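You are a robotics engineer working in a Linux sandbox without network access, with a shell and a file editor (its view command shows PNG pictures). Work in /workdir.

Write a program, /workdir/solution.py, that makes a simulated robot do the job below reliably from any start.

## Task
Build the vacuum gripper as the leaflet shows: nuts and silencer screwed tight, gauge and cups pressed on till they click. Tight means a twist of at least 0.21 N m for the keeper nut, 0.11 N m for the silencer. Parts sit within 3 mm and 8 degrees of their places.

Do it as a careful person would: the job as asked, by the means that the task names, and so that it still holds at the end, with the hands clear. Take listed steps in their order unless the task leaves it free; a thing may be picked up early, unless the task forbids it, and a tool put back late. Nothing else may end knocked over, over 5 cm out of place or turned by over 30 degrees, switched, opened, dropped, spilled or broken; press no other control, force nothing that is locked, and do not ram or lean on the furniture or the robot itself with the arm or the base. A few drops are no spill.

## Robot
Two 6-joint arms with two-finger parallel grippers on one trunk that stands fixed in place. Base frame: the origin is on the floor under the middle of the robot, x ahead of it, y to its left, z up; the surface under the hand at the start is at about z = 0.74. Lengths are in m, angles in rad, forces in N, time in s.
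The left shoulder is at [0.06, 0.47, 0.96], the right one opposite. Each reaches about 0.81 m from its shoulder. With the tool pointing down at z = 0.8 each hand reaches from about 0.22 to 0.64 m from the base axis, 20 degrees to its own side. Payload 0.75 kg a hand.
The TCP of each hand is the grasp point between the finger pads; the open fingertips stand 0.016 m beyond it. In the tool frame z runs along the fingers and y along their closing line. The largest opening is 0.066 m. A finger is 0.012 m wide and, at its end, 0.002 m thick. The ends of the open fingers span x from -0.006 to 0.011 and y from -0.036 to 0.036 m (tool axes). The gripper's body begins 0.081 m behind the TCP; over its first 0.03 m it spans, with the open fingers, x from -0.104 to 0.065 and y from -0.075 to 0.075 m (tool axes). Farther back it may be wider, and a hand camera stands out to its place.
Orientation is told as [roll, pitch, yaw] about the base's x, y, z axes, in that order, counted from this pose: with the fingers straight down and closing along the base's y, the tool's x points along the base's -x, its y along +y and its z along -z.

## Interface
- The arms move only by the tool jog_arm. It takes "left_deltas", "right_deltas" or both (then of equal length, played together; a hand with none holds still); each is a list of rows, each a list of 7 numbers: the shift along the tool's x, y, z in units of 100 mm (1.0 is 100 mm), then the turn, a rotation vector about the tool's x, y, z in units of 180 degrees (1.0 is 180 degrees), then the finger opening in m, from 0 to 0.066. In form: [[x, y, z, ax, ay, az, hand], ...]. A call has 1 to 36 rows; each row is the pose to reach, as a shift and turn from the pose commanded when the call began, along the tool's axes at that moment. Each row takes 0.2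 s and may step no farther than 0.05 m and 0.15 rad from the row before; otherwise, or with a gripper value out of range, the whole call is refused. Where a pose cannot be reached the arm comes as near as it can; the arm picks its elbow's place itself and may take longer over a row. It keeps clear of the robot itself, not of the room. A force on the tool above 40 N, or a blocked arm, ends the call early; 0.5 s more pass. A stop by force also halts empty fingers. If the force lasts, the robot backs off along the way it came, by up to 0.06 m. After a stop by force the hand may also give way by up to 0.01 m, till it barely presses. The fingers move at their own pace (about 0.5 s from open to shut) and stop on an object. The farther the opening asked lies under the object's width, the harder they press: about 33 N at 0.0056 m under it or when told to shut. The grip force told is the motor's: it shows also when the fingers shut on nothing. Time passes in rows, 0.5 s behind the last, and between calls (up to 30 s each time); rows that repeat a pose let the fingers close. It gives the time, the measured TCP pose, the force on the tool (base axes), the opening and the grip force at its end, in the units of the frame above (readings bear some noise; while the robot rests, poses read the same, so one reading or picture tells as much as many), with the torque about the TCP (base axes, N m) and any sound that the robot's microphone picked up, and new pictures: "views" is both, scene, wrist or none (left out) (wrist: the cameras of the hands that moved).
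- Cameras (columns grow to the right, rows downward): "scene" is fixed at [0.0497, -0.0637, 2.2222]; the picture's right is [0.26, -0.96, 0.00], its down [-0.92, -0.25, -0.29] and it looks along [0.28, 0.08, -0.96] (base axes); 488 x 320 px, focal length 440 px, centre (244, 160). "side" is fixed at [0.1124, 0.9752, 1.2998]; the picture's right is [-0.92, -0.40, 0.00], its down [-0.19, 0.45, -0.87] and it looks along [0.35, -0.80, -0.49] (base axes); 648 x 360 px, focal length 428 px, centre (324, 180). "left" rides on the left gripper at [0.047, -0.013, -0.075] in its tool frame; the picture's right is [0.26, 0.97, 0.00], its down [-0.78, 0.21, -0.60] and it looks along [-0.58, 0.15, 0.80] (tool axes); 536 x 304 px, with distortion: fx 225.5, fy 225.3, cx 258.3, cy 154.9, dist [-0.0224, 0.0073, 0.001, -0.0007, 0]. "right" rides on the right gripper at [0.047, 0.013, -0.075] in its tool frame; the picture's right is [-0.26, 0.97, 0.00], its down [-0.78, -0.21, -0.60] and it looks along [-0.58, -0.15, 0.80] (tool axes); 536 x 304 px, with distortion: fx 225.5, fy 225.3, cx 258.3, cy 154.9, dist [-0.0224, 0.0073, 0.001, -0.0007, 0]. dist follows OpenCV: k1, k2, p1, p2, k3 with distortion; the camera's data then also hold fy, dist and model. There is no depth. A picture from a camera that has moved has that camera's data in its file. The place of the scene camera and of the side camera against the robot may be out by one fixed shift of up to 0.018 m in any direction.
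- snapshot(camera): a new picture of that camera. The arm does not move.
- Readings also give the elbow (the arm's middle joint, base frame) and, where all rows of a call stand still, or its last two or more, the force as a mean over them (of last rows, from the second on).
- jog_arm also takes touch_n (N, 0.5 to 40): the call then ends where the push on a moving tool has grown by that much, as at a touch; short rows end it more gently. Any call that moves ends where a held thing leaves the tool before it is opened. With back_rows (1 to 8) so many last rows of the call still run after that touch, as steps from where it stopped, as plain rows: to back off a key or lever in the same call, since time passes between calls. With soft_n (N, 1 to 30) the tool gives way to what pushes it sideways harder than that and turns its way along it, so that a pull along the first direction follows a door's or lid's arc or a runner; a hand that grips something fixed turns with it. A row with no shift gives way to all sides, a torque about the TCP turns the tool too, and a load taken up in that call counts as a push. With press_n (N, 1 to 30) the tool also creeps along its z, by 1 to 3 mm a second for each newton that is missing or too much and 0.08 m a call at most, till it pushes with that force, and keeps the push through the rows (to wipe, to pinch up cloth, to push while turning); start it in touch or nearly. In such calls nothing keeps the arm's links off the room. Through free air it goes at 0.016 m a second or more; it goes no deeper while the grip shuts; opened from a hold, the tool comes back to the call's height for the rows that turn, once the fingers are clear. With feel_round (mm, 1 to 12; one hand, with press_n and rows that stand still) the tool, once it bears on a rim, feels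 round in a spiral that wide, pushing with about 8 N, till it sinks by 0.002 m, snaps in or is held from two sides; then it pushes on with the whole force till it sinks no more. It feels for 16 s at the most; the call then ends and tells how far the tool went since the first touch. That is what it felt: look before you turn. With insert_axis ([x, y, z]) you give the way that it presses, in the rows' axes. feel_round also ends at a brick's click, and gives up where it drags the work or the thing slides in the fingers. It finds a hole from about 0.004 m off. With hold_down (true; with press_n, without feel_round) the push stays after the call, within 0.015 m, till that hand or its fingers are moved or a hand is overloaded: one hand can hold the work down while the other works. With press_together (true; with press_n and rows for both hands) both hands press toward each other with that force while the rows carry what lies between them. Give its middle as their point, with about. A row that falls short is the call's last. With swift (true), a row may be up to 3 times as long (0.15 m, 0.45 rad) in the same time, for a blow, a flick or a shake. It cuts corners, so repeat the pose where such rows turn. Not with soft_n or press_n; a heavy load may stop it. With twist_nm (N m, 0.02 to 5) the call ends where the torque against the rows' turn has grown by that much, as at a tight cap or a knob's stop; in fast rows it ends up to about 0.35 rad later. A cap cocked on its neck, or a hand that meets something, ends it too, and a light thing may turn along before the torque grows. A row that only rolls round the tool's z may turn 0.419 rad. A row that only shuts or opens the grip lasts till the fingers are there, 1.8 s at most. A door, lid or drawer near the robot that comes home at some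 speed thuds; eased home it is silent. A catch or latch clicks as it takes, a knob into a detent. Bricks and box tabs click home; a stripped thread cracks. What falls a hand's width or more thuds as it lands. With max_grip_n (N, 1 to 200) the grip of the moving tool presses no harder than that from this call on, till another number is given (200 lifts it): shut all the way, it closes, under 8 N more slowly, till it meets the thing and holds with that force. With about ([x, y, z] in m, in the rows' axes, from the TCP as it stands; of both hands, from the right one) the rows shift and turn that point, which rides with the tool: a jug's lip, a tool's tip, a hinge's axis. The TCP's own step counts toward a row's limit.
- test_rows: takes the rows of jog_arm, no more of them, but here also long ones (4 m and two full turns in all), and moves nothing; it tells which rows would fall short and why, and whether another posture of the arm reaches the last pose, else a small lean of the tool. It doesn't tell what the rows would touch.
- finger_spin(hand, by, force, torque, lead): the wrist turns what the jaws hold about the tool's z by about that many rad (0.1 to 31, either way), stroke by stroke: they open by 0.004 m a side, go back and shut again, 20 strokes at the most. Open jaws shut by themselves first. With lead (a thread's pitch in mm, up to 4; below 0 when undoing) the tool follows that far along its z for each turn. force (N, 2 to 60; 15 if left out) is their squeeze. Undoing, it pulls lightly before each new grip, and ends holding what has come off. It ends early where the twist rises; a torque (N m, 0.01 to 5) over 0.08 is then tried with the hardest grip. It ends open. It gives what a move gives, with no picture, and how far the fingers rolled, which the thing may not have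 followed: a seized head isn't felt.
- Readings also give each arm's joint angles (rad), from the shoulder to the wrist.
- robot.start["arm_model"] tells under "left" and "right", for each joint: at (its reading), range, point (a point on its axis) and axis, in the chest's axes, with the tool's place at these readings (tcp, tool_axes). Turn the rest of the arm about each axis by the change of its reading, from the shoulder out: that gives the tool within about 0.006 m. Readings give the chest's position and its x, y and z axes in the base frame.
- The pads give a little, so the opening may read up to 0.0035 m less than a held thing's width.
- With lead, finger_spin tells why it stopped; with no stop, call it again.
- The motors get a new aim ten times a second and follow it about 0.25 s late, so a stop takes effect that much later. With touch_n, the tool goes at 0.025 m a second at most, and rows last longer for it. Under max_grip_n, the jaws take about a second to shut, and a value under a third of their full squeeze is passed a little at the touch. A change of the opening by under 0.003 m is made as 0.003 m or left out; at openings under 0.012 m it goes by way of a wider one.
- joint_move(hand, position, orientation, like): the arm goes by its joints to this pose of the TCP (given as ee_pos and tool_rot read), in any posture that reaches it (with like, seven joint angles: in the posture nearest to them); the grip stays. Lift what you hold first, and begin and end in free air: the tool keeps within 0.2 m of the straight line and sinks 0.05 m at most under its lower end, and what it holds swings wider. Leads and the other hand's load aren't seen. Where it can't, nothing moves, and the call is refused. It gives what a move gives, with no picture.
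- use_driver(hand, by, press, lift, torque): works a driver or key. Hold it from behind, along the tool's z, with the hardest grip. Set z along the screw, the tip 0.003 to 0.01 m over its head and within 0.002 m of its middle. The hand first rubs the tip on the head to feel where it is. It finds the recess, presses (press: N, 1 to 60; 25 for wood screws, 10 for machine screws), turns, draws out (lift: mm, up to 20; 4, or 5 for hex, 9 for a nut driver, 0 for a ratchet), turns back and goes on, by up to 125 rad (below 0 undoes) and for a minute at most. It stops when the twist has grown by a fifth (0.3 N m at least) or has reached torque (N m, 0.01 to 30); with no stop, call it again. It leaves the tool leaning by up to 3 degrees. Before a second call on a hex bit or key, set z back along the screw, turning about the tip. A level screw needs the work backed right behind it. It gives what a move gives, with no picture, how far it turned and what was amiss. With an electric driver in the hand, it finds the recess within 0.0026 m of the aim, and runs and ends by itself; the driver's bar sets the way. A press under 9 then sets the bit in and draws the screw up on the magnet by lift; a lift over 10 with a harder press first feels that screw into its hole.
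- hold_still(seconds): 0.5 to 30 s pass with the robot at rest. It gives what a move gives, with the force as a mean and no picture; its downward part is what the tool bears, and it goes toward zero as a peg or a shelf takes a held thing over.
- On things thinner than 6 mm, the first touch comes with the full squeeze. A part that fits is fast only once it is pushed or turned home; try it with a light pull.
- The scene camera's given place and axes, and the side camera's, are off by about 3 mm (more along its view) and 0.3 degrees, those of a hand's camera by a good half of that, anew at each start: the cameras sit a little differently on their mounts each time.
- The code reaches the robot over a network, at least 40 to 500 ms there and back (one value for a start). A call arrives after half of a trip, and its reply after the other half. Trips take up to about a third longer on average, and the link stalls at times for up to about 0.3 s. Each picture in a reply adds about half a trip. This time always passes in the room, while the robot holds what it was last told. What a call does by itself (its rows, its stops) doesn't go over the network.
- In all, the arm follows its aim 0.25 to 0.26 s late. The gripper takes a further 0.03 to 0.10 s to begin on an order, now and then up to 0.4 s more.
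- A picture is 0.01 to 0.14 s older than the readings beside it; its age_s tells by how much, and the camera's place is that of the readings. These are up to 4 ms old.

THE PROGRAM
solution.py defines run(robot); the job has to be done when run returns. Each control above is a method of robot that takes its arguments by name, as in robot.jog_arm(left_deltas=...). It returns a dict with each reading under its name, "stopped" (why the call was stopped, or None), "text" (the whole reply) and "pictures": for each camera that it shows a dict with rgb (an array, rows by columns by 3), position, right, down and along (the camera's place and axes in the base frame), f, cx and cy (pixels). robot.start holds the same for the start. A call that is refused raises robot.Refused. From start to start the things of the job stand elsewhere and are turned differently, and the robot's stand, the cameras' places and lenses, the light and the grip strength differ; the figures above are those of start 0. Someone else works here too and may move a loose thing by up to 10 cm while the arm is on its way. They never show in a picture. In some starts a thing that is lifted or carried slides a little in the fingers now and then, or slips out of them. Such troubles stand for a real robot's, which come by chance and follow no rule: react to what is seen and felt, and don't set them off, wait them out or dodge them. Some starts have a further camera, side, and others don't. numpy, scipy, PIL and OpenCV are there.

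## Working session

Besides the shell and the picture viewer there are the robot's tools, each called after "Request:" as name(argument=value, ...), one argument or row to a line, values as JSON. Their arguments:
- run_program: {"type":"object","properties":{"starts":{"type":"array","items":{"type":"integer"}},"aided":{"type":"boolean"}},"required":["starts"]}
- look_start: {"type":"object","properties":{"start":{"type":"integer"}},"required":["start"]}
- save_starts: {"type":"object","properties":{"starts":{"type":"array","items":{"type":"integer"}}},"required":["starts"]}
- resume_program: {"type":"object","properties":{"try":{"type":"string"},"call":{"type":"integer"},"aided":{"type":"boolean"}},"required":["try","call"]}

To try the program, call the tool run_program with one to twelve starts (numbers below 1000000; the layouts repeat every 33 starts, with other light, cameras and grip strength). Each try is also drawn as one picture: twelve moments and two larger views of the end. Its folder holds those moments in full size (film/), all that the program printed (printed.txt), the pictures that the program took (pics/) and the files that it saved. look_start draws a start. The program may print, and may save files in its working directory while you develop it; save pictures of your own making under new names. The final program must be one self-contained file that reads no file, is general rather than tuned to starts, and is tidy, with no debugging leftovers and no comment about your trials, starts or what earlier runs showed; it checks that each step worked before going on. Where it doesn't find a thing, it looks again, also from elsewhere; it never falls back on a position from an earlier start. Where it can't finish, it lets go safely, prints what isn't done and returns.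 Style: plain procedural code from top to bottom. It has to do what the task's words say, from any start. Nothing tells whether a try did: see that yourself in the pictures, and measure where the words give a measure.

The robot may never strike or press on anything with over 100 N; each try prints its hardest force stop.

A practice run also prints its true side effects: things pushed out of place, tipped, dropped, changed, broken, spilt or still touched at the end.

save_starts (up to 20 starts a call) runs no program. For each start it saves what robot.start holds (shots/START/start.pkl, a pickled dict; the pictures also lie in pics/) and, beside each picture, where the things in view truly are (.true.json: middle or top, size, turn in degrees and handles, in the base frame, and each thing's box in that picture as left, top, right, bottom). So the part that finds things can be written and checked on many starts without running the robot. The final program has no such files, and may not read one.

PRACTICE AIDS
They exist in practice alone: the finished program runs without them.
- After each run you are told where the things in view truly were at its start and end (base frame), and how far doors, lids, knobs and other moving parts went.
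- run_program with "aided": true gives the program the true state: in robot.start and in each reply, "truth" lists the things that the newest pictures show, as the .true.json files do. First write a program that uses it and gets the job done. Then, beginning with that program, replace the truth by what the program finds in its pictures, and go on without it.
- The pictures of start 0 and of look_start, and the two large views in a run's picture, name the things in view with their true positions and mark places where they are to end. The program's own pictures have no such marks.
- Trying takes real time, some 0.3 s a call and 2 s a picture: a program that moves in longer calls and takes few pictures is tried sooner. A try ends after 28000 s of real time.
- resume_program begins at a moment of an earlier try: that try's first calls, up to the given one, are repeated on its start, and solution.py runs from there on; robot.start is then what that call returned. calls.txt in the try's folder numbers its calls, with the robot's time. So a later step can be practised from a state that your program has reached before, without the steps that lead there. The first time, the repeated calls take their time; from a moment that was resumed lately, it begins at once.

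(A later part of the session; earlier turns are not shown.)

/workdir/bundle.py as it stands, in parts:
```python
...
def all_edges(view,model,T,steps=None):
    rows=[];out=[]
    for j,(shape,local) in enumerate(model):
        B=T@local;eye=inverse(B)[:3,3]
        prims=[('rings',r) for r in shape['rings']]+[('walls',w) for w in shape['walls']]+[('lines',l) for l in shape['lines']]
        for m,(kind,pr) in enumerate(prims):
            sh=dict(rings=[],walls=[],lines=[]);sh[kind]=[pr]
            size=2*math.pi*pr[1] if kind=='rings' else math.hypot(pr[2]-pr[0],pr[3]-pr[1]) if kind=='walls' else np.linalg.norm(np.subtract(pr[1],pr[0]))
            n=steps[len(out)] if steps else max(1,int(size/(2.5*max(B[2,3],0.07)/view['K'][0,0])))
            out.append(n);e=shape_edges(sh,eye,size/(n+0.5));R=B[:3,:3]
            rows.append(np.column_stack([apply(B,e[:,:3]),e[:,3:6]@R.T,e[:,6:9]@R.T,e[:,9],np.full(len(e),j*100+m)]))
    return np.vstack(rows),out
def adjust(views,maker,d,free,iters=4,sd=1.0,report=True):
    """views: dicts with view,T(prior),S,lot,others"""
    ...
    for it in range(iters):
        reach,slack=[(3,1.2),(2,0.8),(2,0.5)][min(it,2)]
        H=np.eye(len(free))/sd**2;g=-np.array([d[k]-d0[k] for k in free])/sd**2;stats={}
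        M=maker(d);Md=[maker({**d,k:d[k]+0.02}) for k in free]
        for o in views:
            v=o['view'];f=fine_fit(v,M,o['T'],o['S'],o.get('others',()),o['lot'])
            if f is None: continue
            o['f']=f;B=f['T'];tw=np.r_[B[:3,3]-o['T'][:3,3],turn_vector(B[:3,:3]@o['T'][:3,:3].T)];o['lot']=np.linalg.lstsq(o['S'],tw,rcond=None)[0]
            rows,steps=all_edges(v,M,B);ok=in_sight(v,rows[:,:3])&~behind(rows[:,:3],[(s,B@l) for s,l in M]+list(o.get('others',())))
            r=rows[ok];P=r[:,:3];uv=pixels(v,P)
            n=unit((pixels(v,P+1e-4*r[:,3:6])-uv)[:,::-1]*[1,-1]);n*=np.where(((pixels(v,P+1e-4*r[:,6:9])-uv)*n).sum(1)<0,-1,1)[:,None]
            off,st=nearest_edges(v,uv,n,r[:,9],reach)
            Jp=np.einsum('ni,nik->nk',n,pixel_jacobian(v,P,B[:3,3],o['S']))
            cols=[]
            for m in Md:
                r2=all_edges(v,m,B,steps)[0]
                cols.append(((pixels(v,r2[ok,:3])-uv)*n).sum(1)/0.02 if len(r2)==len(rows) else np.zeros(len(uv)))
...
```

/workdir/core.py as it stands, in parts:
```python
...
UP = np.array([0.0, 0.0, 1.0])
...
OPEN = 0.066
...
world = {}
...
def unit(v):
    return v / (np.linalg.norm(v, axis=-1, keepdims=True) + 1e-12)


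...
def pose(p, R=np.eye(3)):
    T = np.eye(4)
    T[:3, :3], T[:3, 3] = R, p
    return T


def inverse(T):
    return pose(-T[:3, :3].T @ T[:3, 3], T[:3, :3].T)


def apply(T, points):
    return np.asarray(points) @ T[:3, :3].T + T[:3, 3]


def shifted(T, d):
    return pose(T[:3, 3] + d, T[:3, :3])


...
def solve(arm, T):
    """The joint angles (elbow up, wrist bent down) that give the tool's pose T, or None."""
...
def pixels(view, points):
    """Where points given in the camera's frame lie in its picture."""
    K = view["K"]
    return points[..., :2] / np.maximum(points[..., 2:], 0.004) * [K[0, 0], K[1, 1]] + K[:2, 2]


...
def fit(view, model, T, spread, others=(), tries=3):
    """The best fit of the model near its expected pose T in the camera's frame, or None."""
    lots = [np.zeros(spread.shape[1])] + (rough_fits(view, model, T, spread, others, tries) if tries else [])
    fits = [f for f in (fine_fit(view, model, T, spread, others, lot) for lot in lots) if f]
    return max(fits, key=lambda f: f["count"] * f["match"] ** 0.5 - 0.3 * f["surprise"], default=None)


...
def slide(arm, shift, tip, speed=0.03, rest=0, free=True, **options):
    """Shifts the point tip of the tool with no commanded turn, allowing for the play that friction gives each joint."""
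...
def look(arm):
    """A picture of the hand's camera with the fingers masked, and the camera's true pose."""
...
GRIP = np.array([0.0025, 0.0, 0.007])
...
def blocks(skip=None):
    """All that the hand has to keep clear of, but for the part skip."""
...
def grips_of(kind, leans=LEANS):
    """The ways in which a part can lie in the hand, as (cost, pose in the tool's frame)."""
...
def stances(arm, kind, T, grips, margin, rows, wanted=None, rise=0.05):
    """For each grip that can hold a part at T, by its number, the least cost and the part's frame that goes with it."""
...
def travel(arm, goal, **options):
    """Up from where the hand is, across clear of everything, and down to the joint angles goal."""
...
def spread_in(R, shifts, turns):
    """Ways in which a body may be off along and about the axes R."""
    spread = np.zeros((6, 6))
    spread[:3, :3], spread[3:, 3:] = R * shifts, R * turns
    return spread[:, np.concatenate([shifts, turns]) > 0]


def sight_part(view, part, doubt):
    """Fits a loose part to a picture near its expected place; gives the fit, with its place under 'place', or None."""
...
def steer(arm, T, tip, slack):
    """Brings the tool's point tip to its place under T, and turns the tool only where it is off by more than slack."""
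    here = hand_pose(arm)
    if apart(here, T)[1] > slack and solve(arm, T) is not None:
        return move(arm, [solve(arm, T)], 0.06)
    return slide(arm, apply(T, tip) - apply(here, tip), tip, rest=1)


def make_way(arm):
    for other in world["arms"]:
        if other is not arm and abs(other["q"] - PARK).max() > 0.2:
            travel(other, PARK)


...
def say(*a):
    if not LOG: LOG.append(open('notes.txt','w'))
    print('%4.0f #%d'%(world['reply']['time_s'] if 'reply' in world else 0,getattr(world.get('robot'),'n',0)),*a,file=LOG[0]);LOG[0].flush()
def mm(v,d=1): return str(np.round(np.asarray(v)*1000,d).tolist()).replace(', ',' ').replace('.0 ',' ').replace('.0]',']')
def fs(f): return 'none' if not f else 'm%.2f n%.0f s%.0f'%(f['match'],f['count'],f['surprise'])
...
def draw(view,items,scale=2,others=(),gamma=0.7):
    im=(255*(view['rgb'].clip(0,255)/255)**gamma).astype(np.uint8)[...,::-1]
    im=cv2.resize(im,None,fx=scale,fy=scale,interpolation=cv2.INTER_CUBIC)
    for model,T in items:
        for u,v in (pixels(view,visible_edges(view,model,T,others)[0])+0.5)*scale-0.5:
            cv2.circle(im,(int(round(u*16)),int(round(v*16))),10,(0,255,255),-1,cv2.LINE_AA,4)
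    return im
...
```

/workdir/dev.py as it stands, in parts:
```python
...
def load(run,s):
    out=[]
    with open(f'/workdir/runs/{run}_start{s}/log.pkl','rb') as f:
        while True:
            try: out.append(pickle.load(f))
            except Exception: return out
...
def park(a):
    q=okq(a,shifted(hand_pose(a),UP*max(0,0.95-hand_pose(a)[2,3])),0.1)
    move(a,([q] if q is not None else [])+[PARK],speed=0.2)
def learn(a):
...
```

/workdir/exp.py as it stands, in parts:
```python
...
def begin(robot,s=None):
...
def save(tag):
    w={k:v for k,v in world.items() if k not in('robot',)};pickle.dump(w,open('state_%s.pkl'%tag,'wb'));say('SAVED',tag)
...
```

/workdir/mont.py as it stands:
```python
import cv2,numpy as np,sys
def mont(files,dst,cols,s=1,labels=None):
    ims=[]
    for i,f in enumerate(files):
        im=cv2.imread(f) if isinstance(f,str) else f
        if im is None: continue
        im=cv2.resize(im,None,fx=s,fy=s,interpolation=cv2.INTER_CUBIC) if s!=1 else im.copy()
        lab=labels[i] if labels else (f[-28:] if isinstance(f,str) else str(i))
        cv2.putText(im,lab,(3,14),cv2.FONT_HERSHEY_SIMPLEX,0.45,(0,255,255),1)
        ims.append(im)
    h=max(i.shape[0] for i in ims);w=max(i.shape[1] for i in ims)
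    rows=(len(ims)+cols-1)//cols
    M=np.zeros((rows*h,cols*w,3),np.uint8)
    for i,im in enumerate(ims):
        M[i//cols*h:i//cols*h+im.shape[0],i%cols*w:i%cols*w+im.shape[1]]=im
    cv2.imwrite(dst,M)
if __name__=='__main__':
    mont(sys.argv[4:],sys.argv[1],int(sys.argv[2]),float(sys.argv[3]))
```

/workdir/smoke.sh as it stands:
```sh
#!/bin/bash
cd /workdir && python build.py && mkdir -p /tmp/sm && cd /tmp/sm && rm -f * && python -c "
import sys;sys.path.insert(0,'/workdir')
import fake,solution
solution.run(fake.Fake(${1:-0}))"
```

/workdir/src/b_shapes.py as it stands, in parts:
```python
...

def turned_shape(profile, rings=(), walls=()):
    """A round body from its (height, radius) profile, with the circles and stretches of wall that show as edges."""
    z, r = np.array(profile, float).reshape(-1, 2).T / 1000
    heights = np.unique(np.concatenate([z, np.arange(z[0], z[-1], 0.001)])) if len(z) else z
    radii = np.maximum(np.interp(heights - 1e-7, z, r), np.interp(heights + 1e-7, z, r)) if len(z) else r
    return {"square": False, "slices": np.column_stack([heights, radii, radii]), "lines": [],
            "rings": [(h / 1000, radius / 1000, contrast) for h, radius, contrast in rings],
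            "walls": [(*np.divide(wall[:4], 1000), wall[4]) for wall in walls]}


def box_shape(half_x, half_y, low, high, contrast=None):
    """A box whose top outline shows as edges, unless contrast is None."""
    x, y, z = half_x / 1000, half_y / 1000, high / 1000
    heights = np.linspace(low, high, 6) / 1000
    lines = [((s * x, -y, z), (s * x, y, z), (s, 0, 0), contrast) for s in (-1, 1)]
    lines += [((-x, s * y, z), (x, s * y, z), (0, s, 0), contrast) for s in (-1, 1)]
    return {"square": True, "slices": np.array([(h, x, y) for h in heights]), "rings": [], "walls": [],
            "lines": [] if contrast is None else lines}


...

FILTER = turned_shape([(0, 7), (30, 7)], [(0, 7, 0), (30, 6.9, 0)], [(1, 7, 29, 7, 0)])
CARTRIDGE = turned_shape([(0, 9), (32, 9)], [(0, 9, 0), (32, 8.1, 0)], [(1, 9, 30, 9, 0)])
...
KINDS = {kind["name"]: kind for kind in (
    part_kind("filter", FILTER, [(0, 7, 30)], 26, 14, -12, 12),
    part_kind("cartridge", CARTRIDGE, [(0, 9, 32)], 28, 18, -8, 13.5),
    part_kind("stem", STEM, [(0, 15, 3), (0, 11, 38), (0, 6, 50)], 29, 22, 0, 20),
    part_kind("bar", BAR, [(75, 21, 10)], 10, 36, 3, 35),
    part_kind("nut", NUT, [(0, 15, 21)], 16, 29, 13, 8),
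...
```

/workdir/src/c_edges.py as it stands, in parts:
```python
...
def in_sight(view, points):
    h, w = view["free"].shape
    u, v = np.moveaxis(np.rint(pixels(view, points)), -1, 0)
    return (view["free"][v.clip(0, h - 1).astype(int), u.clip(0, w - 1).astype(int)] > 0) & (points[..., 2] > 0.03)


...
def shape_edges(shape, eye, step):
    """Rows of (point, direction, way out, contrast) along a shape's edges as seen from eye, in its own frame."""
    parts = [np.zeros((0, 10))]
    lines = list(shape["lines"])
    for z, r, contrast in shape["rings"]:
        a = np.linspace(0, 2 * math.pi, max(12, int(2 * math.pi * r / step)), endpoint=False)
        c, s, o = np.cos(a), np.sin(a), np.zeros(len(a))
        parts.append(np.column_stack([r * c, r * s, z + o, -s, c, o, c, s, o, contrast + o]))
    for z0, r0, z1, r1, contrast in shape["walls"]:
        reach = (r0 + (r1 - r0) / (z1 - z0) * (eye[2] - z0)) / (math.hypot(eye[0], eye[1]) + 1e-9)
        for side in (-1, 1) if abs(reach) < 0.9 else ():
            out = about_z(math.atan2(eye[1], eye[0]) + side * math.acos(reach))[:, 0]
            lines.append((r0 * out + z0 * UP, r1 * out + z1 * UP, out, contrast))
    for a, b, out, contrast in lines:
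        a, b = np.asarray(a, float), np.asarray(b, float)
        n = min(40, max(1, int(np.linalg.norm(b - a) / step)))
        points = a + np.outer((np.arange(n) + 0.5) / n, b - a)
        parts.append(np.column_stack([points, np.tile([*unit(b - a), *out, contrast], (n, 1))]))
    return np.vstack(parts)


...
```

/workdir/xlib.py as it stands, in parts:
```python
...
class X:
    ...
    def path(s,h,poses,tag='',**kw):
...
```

View /workdir/v/a.png

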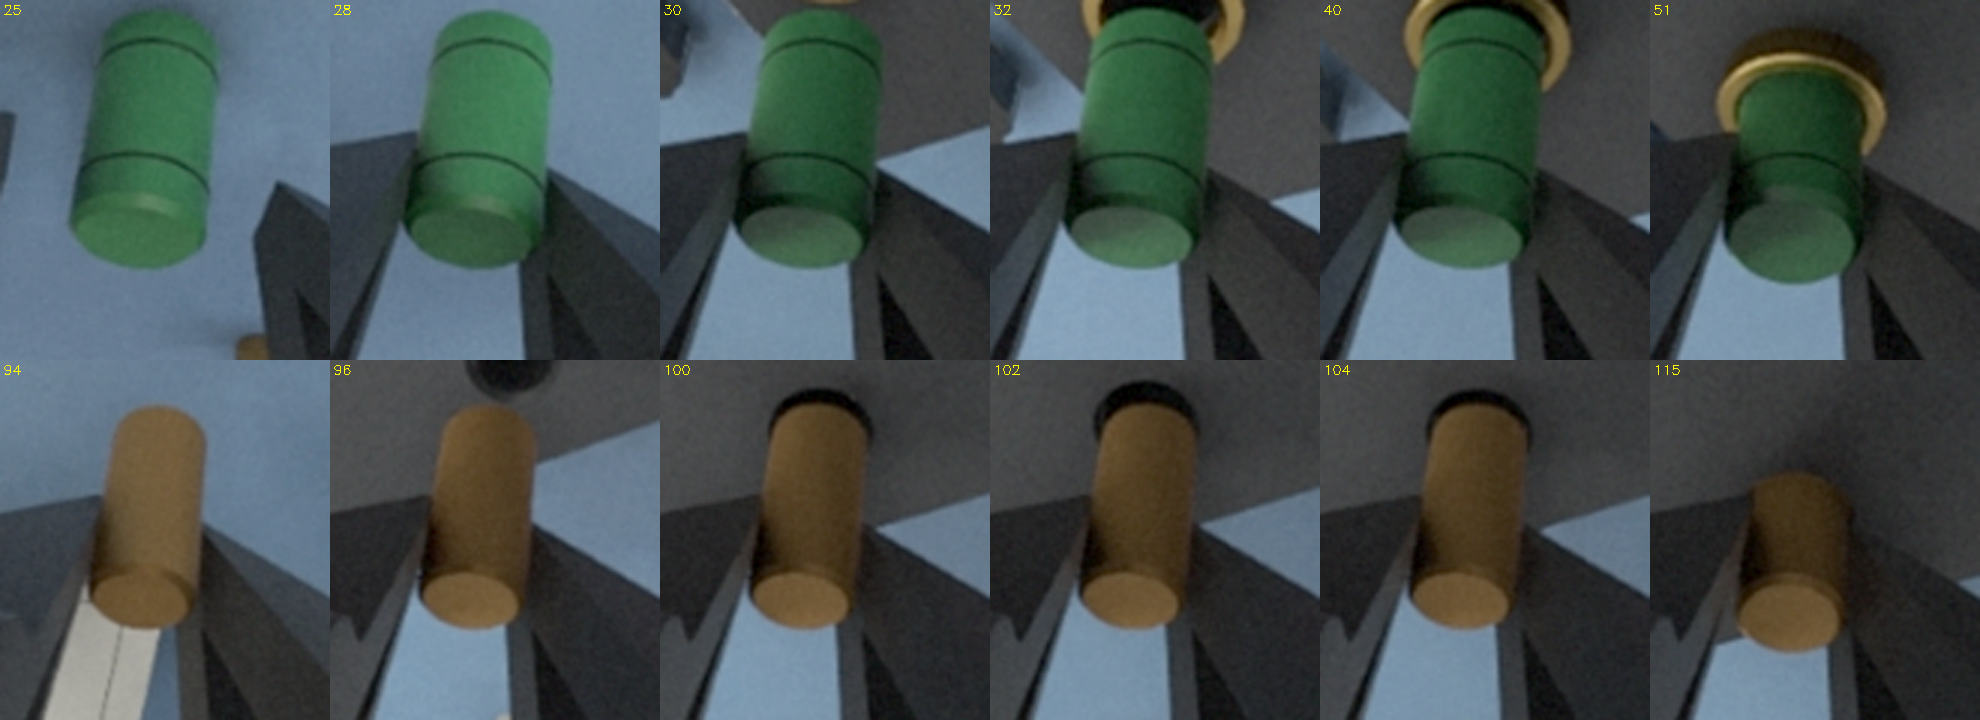

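```bash
cd /workdir && grep -A12 "PLAN bar (40, 0)" runs/013_start4/notes.txt | cut -c1-150; grep -A9 "PLAN bar (40, 0)" runs/013_start12/notes.txt | cut -c1-150;  grep -A9 "PLAN stem (40, -70)" runs/013_start12/notes.txt | cut -c1-150
python - <<'E'
s=open('src/b_shapes.py').read()
a=s.index('def turned_shape(');b=s.index('def box_shape(')
s=s[:a]+'''def turned_shape(profile, marks=(), contrast=0):
    """A round body from its (height, radius) profile. Its outline shows as edges, and so do the circles marks,
    given as (height, radius, contrast); contrast is 1 where it is brighter outside, -1 where darker, 0 for either."""
    corners = np.array(profile, float).reshape(-1, 2) / 1000
    marks = {(z / 1000, r / 1000): sign for z, r, sign in marks}
    shape = {"square": False, "slices": np.zeros((0, 3)), "lines": [], "rings": [], "walls": []}
    if len(corners):
        z, r = corners.T
        heights = np.unique(np.concatenate([z, np.arange(z[0], z[-1], 0.001)]))
        radii = np.maximum(np.interp(heights - 1e-7, z, r), np.interp(heights + 1e-7, z, r))
        shape["slices"] = np.column_stack([heights, radii, radii])
        sides = np.diff(np.vstack([(z[0], 0), corners, (z[-1], 0)]), axis=0)
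        normals = unit(sides * [1, -1])
        for corner, below, above in zip(map(tuple, corners), normals, normals[1:]):
            if corner in marks or below[0] * above[1] > below[1] * above[0]:
                shape["rings"].append((*corner, marks.get(corner, contrast), below, above, corner in marks))
                marks.pop(corner, None)
        shape["walls"] = [(*a, *b, contrast) for a, b in zip(corners, corners[1:]) if b[0] - a[0] > 0.0035]
    shape["rings"] += [(*corner, sign, (0, 1), (0, 1), True) for corner, sign in marks.items()]
    return shape


'''+s[b:]
a=s.index('STUD = ');b=s.index('PORTS = ')
s=s[:a]+'''STUD = turned_shape([(0, 4), (20, 4), (21, 3)], [(0, 4, -1), (21, 3, 0)], -1)
RING = turned_shape([(0, 12.5), (5.5, 12.5)], [(5.5, 12.5, -1), (5.5, 9.6, 1)])
NIPPLE = turned_shape([(9.5, 4.9), (12.5, 4.9)], [(12.5, 4.9, -1)], -1)
'''+s[b:]
a=s.index('FILTER = ');b=s.index('BAR = ')
s=s[:a]+'''FILTER = turned_shape([(0, 6), (1, 7), (29, 7), (30, 6)], [(30, 6, 0)])
CARTRIDGE = turned_shape([(0, 8), (1, 9), (31, 9), (32, 8)], [(32, 8, 0)])
STEM = turned_shape([(0, 15), (3, 15), (3, 11), (38, 11), (38, 4.7), (49, 4.7), (50, 3.8)], [(3, 15, 0), (38, 11, 0), (50, 3.8, 0)])
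NUT = turned_shape([(0, 8), (7.5, 8), (7.5, 14.5), (21, 14.5)], [(21, 14.5, 0), (21, 4.2, 0)])
GAUGE = turned_shape([(0, 9), (14, 9), (14, 20), (30, 20)], [(30, 18, -1)])
SILENCER = turned_shape([(4, 16.6), (20, 16.6), (20, 16), (40, 16), (41.5, 14.4)], [(41.5, 14.4, -1)])
CUP = turned_shape([(0, 9), (12, 9), (22, 23.3), (28, 14), (36, 24)], [(36, 24, 0), (22, 23.3, 0)])
'''+s[b:]
open('src/b_shapes.py','w').write(s)
s=open('src/c_edges.py').read()
a=s.index('    for z, r, contrast in shape["rings"]');b=s.index('    for z0, r0, z1, r1, contrast in')
s=s[:a]+'''    for z, r, contrast, below, above, marked in shape["rings"]:
        a = np.linspace(0, 2 * math.pi, max(12, int(2 * math.pi * r / step)), endpoint=False)
        c, s, o = np.cos(a), np.sin(a), np.zeros(len(a))
        seen = [n[0] * (eye[0] * c + eye[1] * s - r) + n[1] * (eye[2] - z) > 0 for n in (below, above)]
        shown = seen[0] | seen[1] if marked else seen[0] != seen[1]
        parts.append(np.column_stack([r * c, r * s, z + o, -s, c, o, c, s, o, contrast + o])[shown])
'''+s[b:]
open('src/c_edges.py','w').write(s)
s=open('bundle.py').read()
s=s.replace("""e=shape_edges(sh,eye,size/(n+0.5));R=B[:3,:3]
""","""R=B[:3,:3];keep=None
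            if kind=='rings':
                n=max(n,12);aa=np.linspace(0,2*math.pi,n,endpoint=False);c,s_,o=np.cos(aa),np.sin(aa),np.zeros(n);z,r=pr[:2]
                seen=[k[0]*(eye[0]*c+eye[1]*s_-r)+k[1]*(eye[2]-z)>0 for k in pr[3:5]];keep=seen[0]|seen[1] if pr[5] else seen[0]!=seen[1]
                e=np.column_stack([r*c,r*s_,z+o,-s_,c,o,c,s_,o,pr[2]+o])
            else: e=shape_edges(sh,eye,size/(n+0.5));keep=np.ones(len(e))
""").replace("np.full(len(e),j*100+m)]","np.full(len(e),j*100+m),keep]").replace("ok=in_sight(v,rows[:,:3])&","ok=(rows[:,11]>0)&in_sight(v,rows[:,:3])&")
open('bundle.py','w').write(s)
E
cat > solution.py <<'E'
import sys;sys.path.insert(0,'/workdir')
from exp import *
def run(robot):
    R,L,Rt=begin(robot)
    park(Rt);learn(L);park(L);learn(Rt);say('cal',mm(world['plate'][:3,3]),[mm(a['offsets'],0) for a in world['arms']]);save('cal')
    obs=[]
    for name in ('cup','nut','gauge','silencer','stem','filter','cartridge'):
        kind=KINDS[name];grips=grips_of(kind);best=None
        for part in world['parts']:
            if part['kind'] is kind:
                for arm in world['arms']:
                    o=stances(arm,kind,shifted(part['T'],UP*0.01),grips,0.066,blocks(part))
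                    c=sum(min(o.get(n,(9,))[0],9) for n in(2,5,9))
                    if best is None or c<best[0]: best=c,part,arm,o
        if not best or not best[3]: continue
        c,part,arm,o=best;make_way(arm);arm['grip']=OPEN;first=True
        for n in(2,5,7,9):
            if n not in o: continue
            part['T']=pose(part['T'][:3,3],o[n][1][:3,:3]);back=inverse(grips[n][1])
            travel(arm,solve(arm,shifted(part['T']@back,0.045*UP)))
            for rise in(0.02,0.004,None):
                v=look(arm);f=sight_part(v,part,0.012 if first else 0.002);first=False
                if f and f['match']>0.3: part['T']=f['place']
                say(name,n*5,fs(f),mm(part['T'][:3,3]));v.pop('maps',None);obs.append(dict(name=name,lean=n*5,view={k:v[k] for k in('rgb','K','free','T')},T=inverse(v['T'])@part['T'],rise=rise))
                obs[-1]['view']['rgb']=v['rgb'].astype(np.uint8)
                if rise is None or (rise<0.01 and (not f or f['match']<0.35)): break
                steer(arm,shifted(part['T']@back,rise*UP),GRIP,1)
            slide(arm,0.03*UP,GRIP,0.06)
    pickle.dump(obs,open('obs.pkl','wb'))
E
time ./smoke.sh 4; tail -3 /tmp/sm/notes.txt
```

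```text
 448 #303 PLAN bar (40, 0) right True 3.08 lean 35 from [435 -431] to [519 3]
 464 #306 take bar m0.86 n117 s0 miss [-4.7 1.5 -47.6] turn 13.0
 466 #308 take bar m0.83 n152 s3 miss [-1.3 0.7 -19.2] turn 18.0
 469 #310 take bar m0.78 n174 s1 miss [0.9 -0.6 -1.6] turn 16.0
 470 #312 take bar m0.75 n169 s0 miss [0.7 -0.5 -1.7] turn 15.0
 472 #314 take bar m0.76 n169 s0 miss [0.7 -0.4 -1.7] turn 16.0
 474 #316 take bar m0.76 n169 s0 miss [0.5 -0.5 -1.6] turn 21.0
 478 #318 closed 35.4
 479 #320   held m0.68 n143 s2 | m0.68 n143 s1  [0.7 -0.1 -0.3][-1 -3 -3] [0.8 -0 -0.5][-1 -3 -3]
 482 #322   held m0.13 n12 s0 | m0.18 n18 s1  [0 0.2 0][-0 -0 0] [-0.7 0.7 0][0 19 1]
 482 #322 offer none miss [86.4 432.2 -68] turn [3 -7 -461] TRUE [439 -435] foot 740.0 tilt 0 yaw 114.0
 492 #325   held m0.20 n18 s1 | m0.27 n28 s8  [-0.5 -0.6 -0.3][-0 1 -0] [2.8 -0.6 -5][-0 87 -1]
 492 #325 offer m0.84 n43 s2 miss [-5 2 -68.5] turn [2 16 7] TRUE [339 -349] foot 740.0 tilt 0 yaw 94.0
 446 #275 PLAN bar (40, 0) right True 1.81 lean 15 from [368 -307] to [426 0]
 459 #278 take bar m0.87 n119 s3 miss [-3.1 -1.3 -46.3] turn 13.0
 462 #280 take bar m0.84 n128 s0 miss [1.9 0.9 -18.2] turn 13.0
 464 #282 take bar m0.84 n137 s2 miss [1.3 1.2 -0.7] turn 4.0
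 466 #284 take bar m0.85 n138 s1 miss [1 1 -0.8] turn 4.0
 468 #286 take bar m0.85 n138 s0 miss [0.8 1 -0.7] turn 9.0
 471 #288 take bar m0.85 n139 s0 miss [0.7 0.9 -0.7] turn 13.0
 474 #290 closed 35.9
 476 #292   held m0.82 n110 s2 | m0.83 n112 s0  [-0.4 0.3 0.3][-0 5 -1] [-0.6 0.3 0.4][-0 6 -1]
 484 #294   held m0.73 n99 s1 | m0.75 n101 s1  [-0.2 0 0.2][0 3 -0] [1.7 0.1 -0.5][-0 -5 -3]
 354 #217 PLAN stem (40, -70) left True 1.17 lean 30 from [196 121] to [427 -70]
 363 #219 take stem m0.81 n110 s0 miss [2.3 -2.4 -47] turn 8.0
 366 #221 take stem m0.78 n142 s1 miss [-1.3 0.7 -18.1] turn 11.0
 368 #223 take stem m0.75 n145 s1 miss [-0.3 0 0.2] turn 10.0
 371 #224 closed 21.1
 372 #226   held m0.70 n94 s1 | m0.75 n99 s2  [0.1 0.8 -0.4][-0 0 0] [0.1 1.1 0.8][-1 20 1]
 379 #228   held m0.73 n98 s0 | m0.75 n100 s1  [-0 0 0.3][2 0 -1] [-0.1 0.1 0.7][2 1 -1]
 379 #228 offer m0.77 n58 s2 miss [-0 -0.5 -41.2] turn [5 1 -0] TRUE [426 -69] foot 827.0 tilt 1 yaw -175.0
 381 #230   held m0.73 n98 s1 | m0.74 n99 s0  [-0.1 -0 0.3][2 -0 -1] [-0.1 -0 0.7][2 -1 -1]
 381 #230 offer m0.71 n81 s2 miss [0.6 1 -27.3] turn [7 -2 -0] TRUE [425 -71] foot 813.0 tilt 1 yaw -175.0
 276 #157 cartridge 35 m0.25 n31 s11 [413 233 740]
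 280 #160 cartridge 45 m0.15 n13 s4 [413 233 740]
 282 #162 cartridge 45 m0.24 n29 s8 [413 233 740]
real	0m37.683s
user	0m30.093s
sys	0m1.778s
```

Request:
run_program(
  starts=[0,4,12],
)

```text
start 0: the program ran to its end; ended at 403 s after 210 calls; force stops 0; side effects: none; picture: runs/014_start0/film.png
truly, at the start (base frame, m): bronze filter middle [0.628, 0.326, 0.755], turned 137.0 degrees; cup stem middle [0.276, 0.515, 0.765], turned -95.0 degrees; bronze filter middle [0.464, 0.302, 0.755], turned -126.0 degrees; cup stem middle [0.57, 0.592, 0.765], turned 141.0 degrees; bronze filter middle [0.332, 0.14, 0.755], turned -10.0 degrees; cup stem middle [0.392, 0.415, 0.765], turned -36.0 degrees; bronze filter middle [0.456, 0.509, 0.755], turned -3.0 degrees; cup stem middle [0.319, 0.08, 0.765], turned 104.0 degrees; keeper bar middle [0.418, -0.158, 0.745], turned 83.0 degrees; keeper bar middle [0.315, -0.249, 0.745], turned 85.0 degrees; ejector cartridge middle [0.497, 0.405, 0.756], turned 8.0 degrees; bellows cup middle [0.6, 0.092, 0.758], turned -62.0 degrees; bellows cup middle [0.667, -0.318, 0.758], turned 82.0 degrees; bellows cup middle [0.38, -0.397, 0.758], turned 1.0 degrees; bellows cup middle [0.527, -0.261, 0.758], turned -42.0 degrees; keeper nut middle [0.508, -0.102, 0.75], turned 4.0 degrees
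truly, at the end (base frame, m): bronze filter middle [0.628, 0.326, 0.755], turned 137.0 degrees; cup stem middle [0.276, 0.515, 0.765], turned -95.0 degrees; bronze filter middle [0.464, 0.302, 0.755], turned -126.0 degrees; cup stem middle [0.57, 0.592, 0.765], turned 141.0 degrees; bronze filter middle [0.332, 0.14, 0.755], turned -10.0 degrees; cup stem middle [0.392, 0.415, 0.765], turned -36.0 degrees; bronze filter middle [0.456, 0.509, 0.755], turned -3.0 degrees; cup stem middle [0.319, 0.08, 0.765], turned 104.0 degrees; keeper bar middle [0.418, -0.158, 0.745], turned 83.0 degrees; keeper bar middle [0.315, -0.249, 0.745], turned 85.0 degrees; ejector cartridge middle [0.497, 0.405, 0.756], turned 8.0 degrees; bellows cup middle [0.6, 0.092, 0.758], turned -62.0 degrees; bellows cup middle [0.667, -0.318, 0.758], turned 82.0 degrees; bellows cup middle [0.38, -0.397, 0.758], turned 1.0 degrees; bellows cup middle [0.527, -0.261, 0.758], turned -42.0 degrees; keeper nut middle [0.508, -0.102, 0.75], turned 4.0 degrees

start 4: the program ran to its end; ended at 378 s after 218 calls; force stops 0; side effects: none; picture: runs/014_start4/film.png
truly, at the start (base frame, m): bronze filter middle [0.374, 0.07, 0.755], turned 49.0 degrees; cup stem middle [0.45, 0.368, 0.765], turned -172.0 degrees; bronze filter middle [0.486, 0.223, 0.755], turned -84.0 degrees; cup stem middle [0.51, 0.449, 0.765], turned -121.0 degrees; bronze filter middle [0.331, 0.186, 0.755], turned 26.0 degrees; cup stem middle [0.609, -0.005, 0.765], turned 114.0 degrees; bronze filter middle [0.282, 0.147, 0.755], turned 94.0 degrees; cup stem middle [0.293, 0.075, 0.765], turned -118.0 degrees; keeper bar middle [0.435, -0.431, 0.745], turned 116.0 degrees; keeper bar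 middle [0.339, -0.349, 0.745], turned 94.0 degrees; ejector cartridge middle [0.413, 0.233, 0.756], turned -60.0 degrees; bellows cup middle [0.494, -0.271, 0.758], turned 166.0 degrees; bellows cup middle [0.667, -0.378, 0.758], turned 129.0 degrees; bellows cup middle [0.603, -0.095, 0.758], turned 57.0 degrees; bellows cup middle [0.304, -0.101, 0.758], turned 1.0 degrees; keeper nut middle [0.587, -0.309, 0.75], turned 5.0 degrees
truly, at the end (base frame, m): bronze filter middle [0.374, 0.07, 0.755], turned 49.0 degrees; cup stem middle [0.45, 0.368, 0.765], turned -172.0 degrees; bronze filter middle [0.486, 0.223, 0.755], turned -84.0 degrees; cup stem middle [0.51, 0.449, 0.765], turned -121.0 degrees; bronze filter middle [0.331, 0.186, 0.755], turned 26.0 degrees; cup stem middle [0.609, -0.005, 0.765], turned 114.0 degrees; bronze filter middle [0.282, 0.147, 0.755], turned 94.0 degrees; cup stem middle [0.293, 0.075, 0.765], turned -118.0 degrees; keeper bar middle [0.435, -0.431, 0.745], turned 116.0 degrees; keeper bar middle [0.339, -0.349, 0.745], turned 94.0 degrees; ejector cartridge middle [0.413, 0.233, 0.756], turned -60.0 degrees; bellows cup middle [0.494, -0.271, 0.758], turned 166.0 degrees; bellows cup middle [0.667, -0.378, 0.758], turned 129.0 degrees; bellows cup middle [0.603, -0.095, 0.758], turned 57.0 degrees; bellows cup middle [0.304, -0.101, 0.758], turned 1.0 degrees; keeper nut middle [0.587, -0.309, 0.75], turned 5.0 degrees

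start 12: the program ran to its end; ended at 370 s after 215 calls; force stops 0; side effects: none; picture: runs/014_start12/film.png
truly, at the start (base frame, m): bronze filter middle [0.505, 0.286, 0.755], turned -66.0 degrees; cup stem middle [0.285, 0.245, 0.765], turned -120.0 degrees; bronze filter middle [0.461, 0.391, 0.759], turned 18.0 degrees; cup stem middle [0.495, 0.019, 0.765], turned -77.0 degrees; bronze filter middle [0.524, 0.107, 0.755], turned -83.0 degrees; cup stem middle [0.196, 0.121, 0.765], turned 62.0 degrees; bronze filter middle [0.546, 0.498, 0.755], turned -67.0 degrees; cup stem middle [0.599, 0.266, 0.765], turned 73.0 degrees; keeper bar middle [0.368, -0.307, 0.745], turned 75.0 degrees; keeper bar middle [0.218, -0.239, 0.745], turned -99.0 degrees; ejector cartridge middle [0.194, 0.185, 0.756], turned -25.0 degrees; bellows cup middle [0.535, -0.395, 0.758], turned 112.0 degrees; bellows cup middle [0.451, -0.274, 0.758], turned -175.0 degrees; bellows cup middle [0.22, -0.032, 0.758], turned 87.0 degrees; bellows cup middle [0.446, -0.524, 0.758], turned -9.0 degrees; keeper nut middle [0.512, -0.098, 0.75], turned 174.0 degrees
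truly, at the end (base frame, m): bronze filter middle [0.505, 0.286, 0.755], turned -66.0 degrees; cup stem middle [0.285, 0.245, 0.765], turned -120.0 degrees; bronze filter middle [0.461, 0.391, 0.759], turned 18.0 degrees; cup stem middle [0.495, 0.019, 0.765], turned -77.0 degrees; bronze filter middle [0.524, 0.107, 0.755], turned -83.0 degrees; cup stem middle [0.196, 0.121, 0.765], turned 62.0 degrees; bronze filter middle [0.546, 0.498, 0.755], turned -67.0 degrees; cup stem middle [0.599, 0.266, 0.765], turned 73.0 degrees; keeper bar middle [0.368, -0.307, 0.745], turned 75.0 degrees; keeper bar middle [0.218, -0.239, 0.745], turned -99.0 degrees; ejector cartridge middle [0.194, 0.185, 0.756], turned -25.0 degrees; bellows cup middle [0.535, -0.395, 0.758], turned 112.0 degrees; bellows cup middle [0.451, -0.274, 0.758], turned -175.0 degrees; bellows cup middle [0.22, -0.032, 0.758], turned 87.0 degrees; bellows cup middle [0.446, -0.524, 0.758], turned -9.0 degrees; keeper nut middle [0.512, -0.098, 0.75], turned 174.0 degrees
```

```bash
cd /workdir && cat > obs.py <<'E'
from dev import *
import mont
def get(run='014',starts=(0,4,12)):
    O=[]
    for s in starts:
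        for o in pickle.load(open(f'/workdir/runs/{run}_start{s}/obs.pkl','rb')): o['s']=s;o['view']['rgb']=o['view']['rgb'].astype(np.float32);O.append(o)
    return O
def crop(o,model=None,T=None,size=330,half=0.036,h=0.018):
    T=o['T'] if T is None else T;v=o['view'];c=apply(T,[0,0,h]);u,w=pixels(v,c);r=int(half*225/c[2]);sc=4
    im=draw(v,[(model,T)] if model else [],sc);im=cv2.copyMakeBorder(im,800,800,800,800,0);u=int(u*sc)+800;w=int(w*sc)+800
    return cv2.resize(im[w-r*sc:w+r*sc,u-r*sc:u+r*sc],(size,size),interpolation=cv2.INTER_AREA)[::-1,::-1]
E
python - <<'E'
from obs import *
O=get();ims=[];labs=[]
for name in('cup','nut','gauge','silencer','stem'):
    C=[o for o in O if o['name']==name]
    el=lambda o:math.degrees(math.asin(unit(inverse(o['T'])[:3,3]-[0,0,0.02])[2]))
    C.sort(key=el)
    for o in(C[0],C[2],C[len(C)//3],C[len(C)*2//3],C[-1]): ims.append(crop(o));labs.append('%s s%d el%.0f'%(name,o['s'],el(o)))
mont.mont(ims,'v/a.png',5,1,labs)
E
```

```text
(no output)
```

View /workdir/v/a.png

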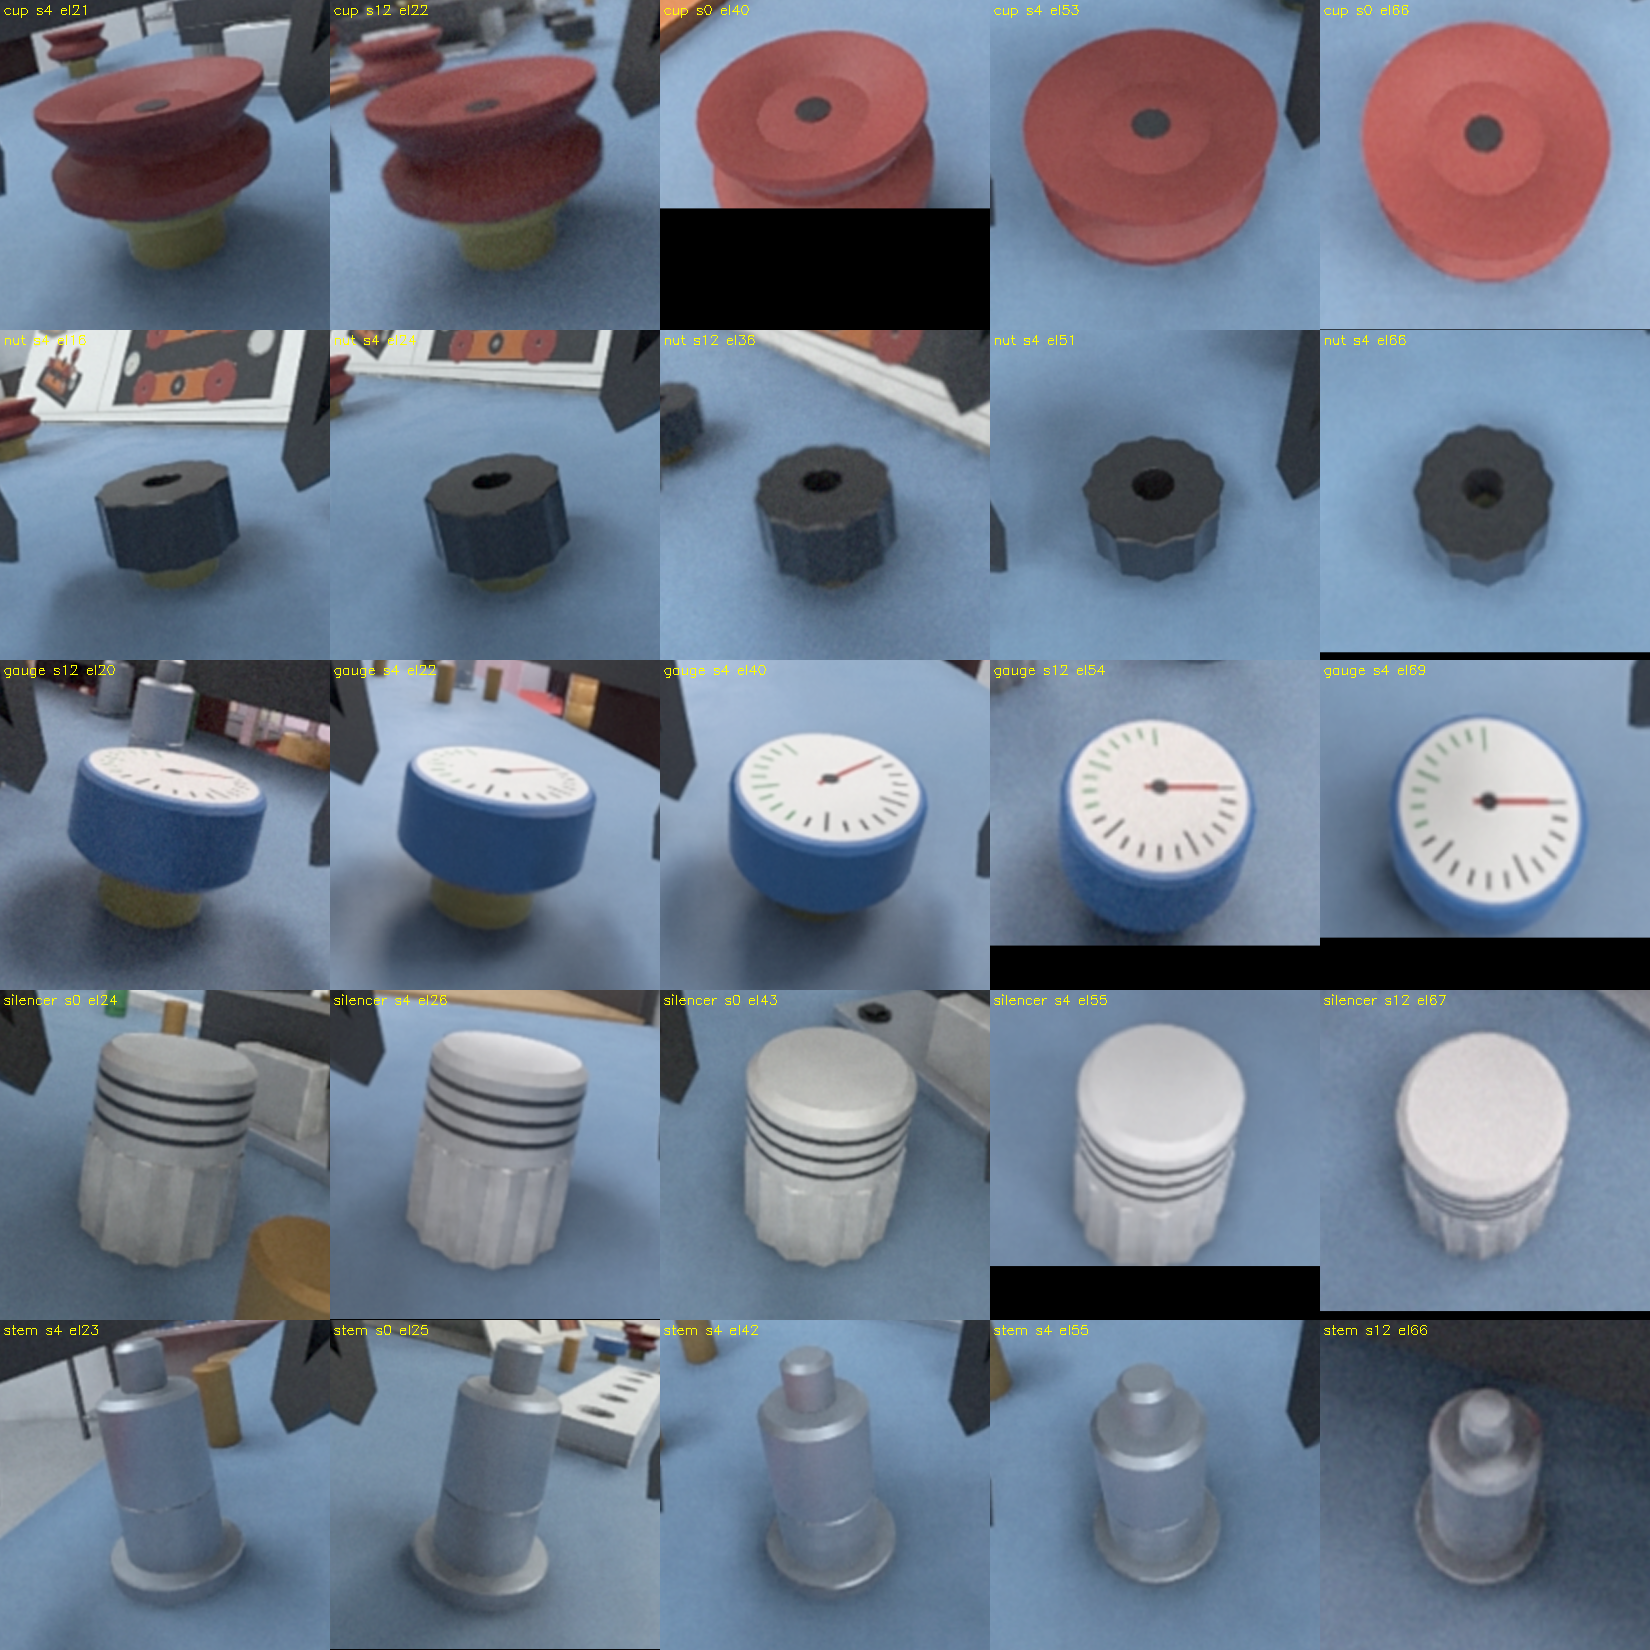

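```bash
cd /workdir && cat > cal7.py <<'E'
from obs import *
from bundle import adjust
def shape(k,d):
    globals().update(d)
    if k in('filter','cartridge'): return turned_shape([(0,d['r0']),(d['c0'],d['r']),(d['h']-d['c1'],d['r']),(d['h'],d['r1'])],[(d['h'],d['r1'],0)])
    if k=='stem': return turned_shape([(0,d['fr']),(d['fh'],d['fr']),(d['fh'],d['r']),(d['sh'],d['r']),(d['h'],d['r1']),(d['h'],d['pr']),(49,d['pr']),(d['ph'],d['pr1'])],[(d['fh'],d['fr'],0),(d['sh'],d['r'],0),(d['ph'],d['pr1'],0)])
    if k=='nut': return turned_shape([(0,d['sr']),(d['bh'],d['sr']),(d['bh'],d['r']),(d['h'],d['r'])],[(d['h'],d['r'],0),(d['h'],d['hr'],1)])
    if k=='gauge': return turned_shape([(0,d['sr']),(d['bh'],d['sr']),(d['bh'],d['r']),(d['h']-d['c'],d['r']),(d['h'],d['r']-d['c'])],[(d['h'],d['dr'],-1)])
    if k=='silencer': return turned_shape([(0,d['r']),(d['rh'],d['r']),(d['rh'],d['r2']),(d['h']-d['c'],d['r2']),(d['h'],d['r1'])])
    if k=='cup': return turned_shape([(0,d['sr']),(10,d['sr']),(d['b0'],d['br']),(d['b1'],d['br']),(26,17),(35,d['r']),(d['h'],d['r'])],[(d['h'],d['r'],0),(d['hh'],d['hr'],1)])
D=dict(filter=dict(r0=6,c0=1,r=7,c1=1,h=30,r1=6),cartridge=dict(r0=8,c0=1,r=9,c1=1,h=32,r1=8),stem=dict(fr=15,fh=3,r=11,sh=38,h=40,r1=9,pr=4.7,ph=50,pr1=3.8),
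 nut=dict(sr=9,bh=5,r=14.5,h=21,hr=4.2),gauge=dict(sr=11,bh=12,r=21,h=30,c=1,dr=19),silencer=dict(r=17,rh=20,r2=16,h=40,c=2,r1=14),cup=dict(sr=11,b0=18,b1=20,br=23.3,r=24,h=36,hh=32,hr=3.7))
O=get();ims=[];labs=[]
import sys
for k in sys.argv[1:] or D:
    C=[]
    mk=lambda d:[(shape(k,d),np.eye(4))]
    for o in O:
        if o['name']!=k: continue
        v=o['view'];S=spread_in(v['T'][:3,:3].T,[0.003,0.003,0.002],[0.004,0.004,0]);f=fit(v,mk(D[k]),o['T'],S,(),4);v.pop('maps',None)
        if f and f['match']>0.3: C.append(dict(o,T=f['T'],S=S,lot=np.zeros(5)))
    print(k,len(C));d=adjust(C,mk,D[k],list(D[k]),7,1.5);print('  match',np.round(np.percentile([o['f']['match'] for o in C],[10,50,90]),2),'z',np.round(1000*np.median([(o['view']['T']@o['f']['T'])[2,3] for o in C]),1))
    C.sort(key=lambda o:unit(inverse(o['T'])[:3,3])[2])
    for o in(C[0],C[len(C)//2],C[-1]): ims.append(crop(o,mk(d),o['f']['T'],size=280));labs.append('%s %.2f'%(k,o['f']['match']))
mont.mont(ims,'v/a.png',6,1,labs)
E
time python cal7.py
```

```text
filter 36
r0=6.20(0.53) c0=0.78(0.44) r=6.96(0.03) c1=1.10(0.08) h=30.10(0.35) r1=6.06(0.03)
0: n54 m0.81 o0.01 | 1: n435 m0.92 o-0.02 | 2: n339 m0.95 o-0.00 | 3: n1085 m0.78 o-0.01 | 4: n1509 m0.96 o-0.01
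  match [0.83 0.9  0.93] z 741.6
cartridge 36
r0=8.00(1.50) c0=0.77(0.59) r=9.02(0.05) c1=1.32(0.08) h=32.09(0.46) r1=7.89(0.05)
1: n590 m0.76 o-0.02 | 2: n453 m0.88 o-0.01 | 3: n1388 m0.74 o0.01 | 4: n1575 m0.82 o-0.02
  match [0.69 0.78 0.9 ] z 739.6
stem 36
fr=15.09(0.04) fh=3.21(0.07) r=11.05(0.02) sh=38.54(0.07) h=40.07(0.16) r1=9.57(0.21) pr=5.01(0.03) ph=50.20(0.09) pr1=3.80(0.03)
0: n798 m0.48 o-0.14 | 1: n1489 m0.81 o0.02 | 2: n1409 m0.81 o-0.00 | 3: n201 m0.80 o0.01 | 4: n220 m0.69 o-0.20 | 5: n661 m0.80 o0.00 | 6: n1870 m0.83 o0.00 | 7: n472 m0.76 o0.05
  match [0.7  0.77 0.84] z 740.0
nut 24
sr=8.83(0.37) bh=4.73(0.29) r=14.49(0.07) h=20.97(0.25) hr=4.25(0.04)
0: n84 m0.79 o-0.04 | 1: n681 m0.33 o-0.04 | 2: n1767 m0.70 o-0.10 | 3: n509 m0.81 o-0.04 | 5: n612 m0.76 o0.12
  match [0.59 0.66 0.71] z 740.3
gauge 36
sr=12.08(0.08) bh=14.05(0.09) r=20.94(0.06) h=30.27(0.11) c=2.01(0.04) dr=18.97(0.06)
0: n416 m0.74 o0.05 | 1: n1219 m0.82 o-0.07 | 2: n1177 m0.66 o0.19 | 3: n851 m0.97 o0.02 | 4: n3231 m0.97 o-0.00 | 5: n32 m0.61 o0.03 | 6: n719 m0.87 o-0.04
  match [0.81 0.88 0.91] z 730.5
silencer 36
r=16.89(0.05) rh=20.80(0.23) r2=16.47(0.05) h=39.40(0.15) c=1.97(0.12) r1=14.57(0.14)
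0: n856 m0.38 o-0.20 | 1: n303 m0.59 o-0.07 | 2: n849 m0.90 o0.03 | 3: n715 m0.96 o-0.00 | 4: n1027 m0.85 o0.02 | 5: n906 m0.66 o-0.06
  match [0.68 0.73 0.83] z 738.8
cup 36
sr=10.48(0.06) b0=18.87(0.05) b1=23.21(0.08) br=23.34(0.05) r=24.23(0.05) h=36.88(0.04) hh=32.00(1.50) hr=3.70(1.50)
0: n350 m0.78 o-0.05 | 1: n1329 m0.89 o-0.09 | 2: n401 m0.77 o0.40 | 3: n1085 m0.71 o0.02 | 4: n4176 m0.87 o-0.02 | 6: n64 m0.59 o0.26 | 7: n80 m0.73 o-0.13 | 8: n197 m0.67 o0.64 | 9: n321 m0.73 o0.10
  match [0.76 0.83 0.89] z 738.2
real	2m17.090s
user	2m7.727s
sys	0m7.192s
```

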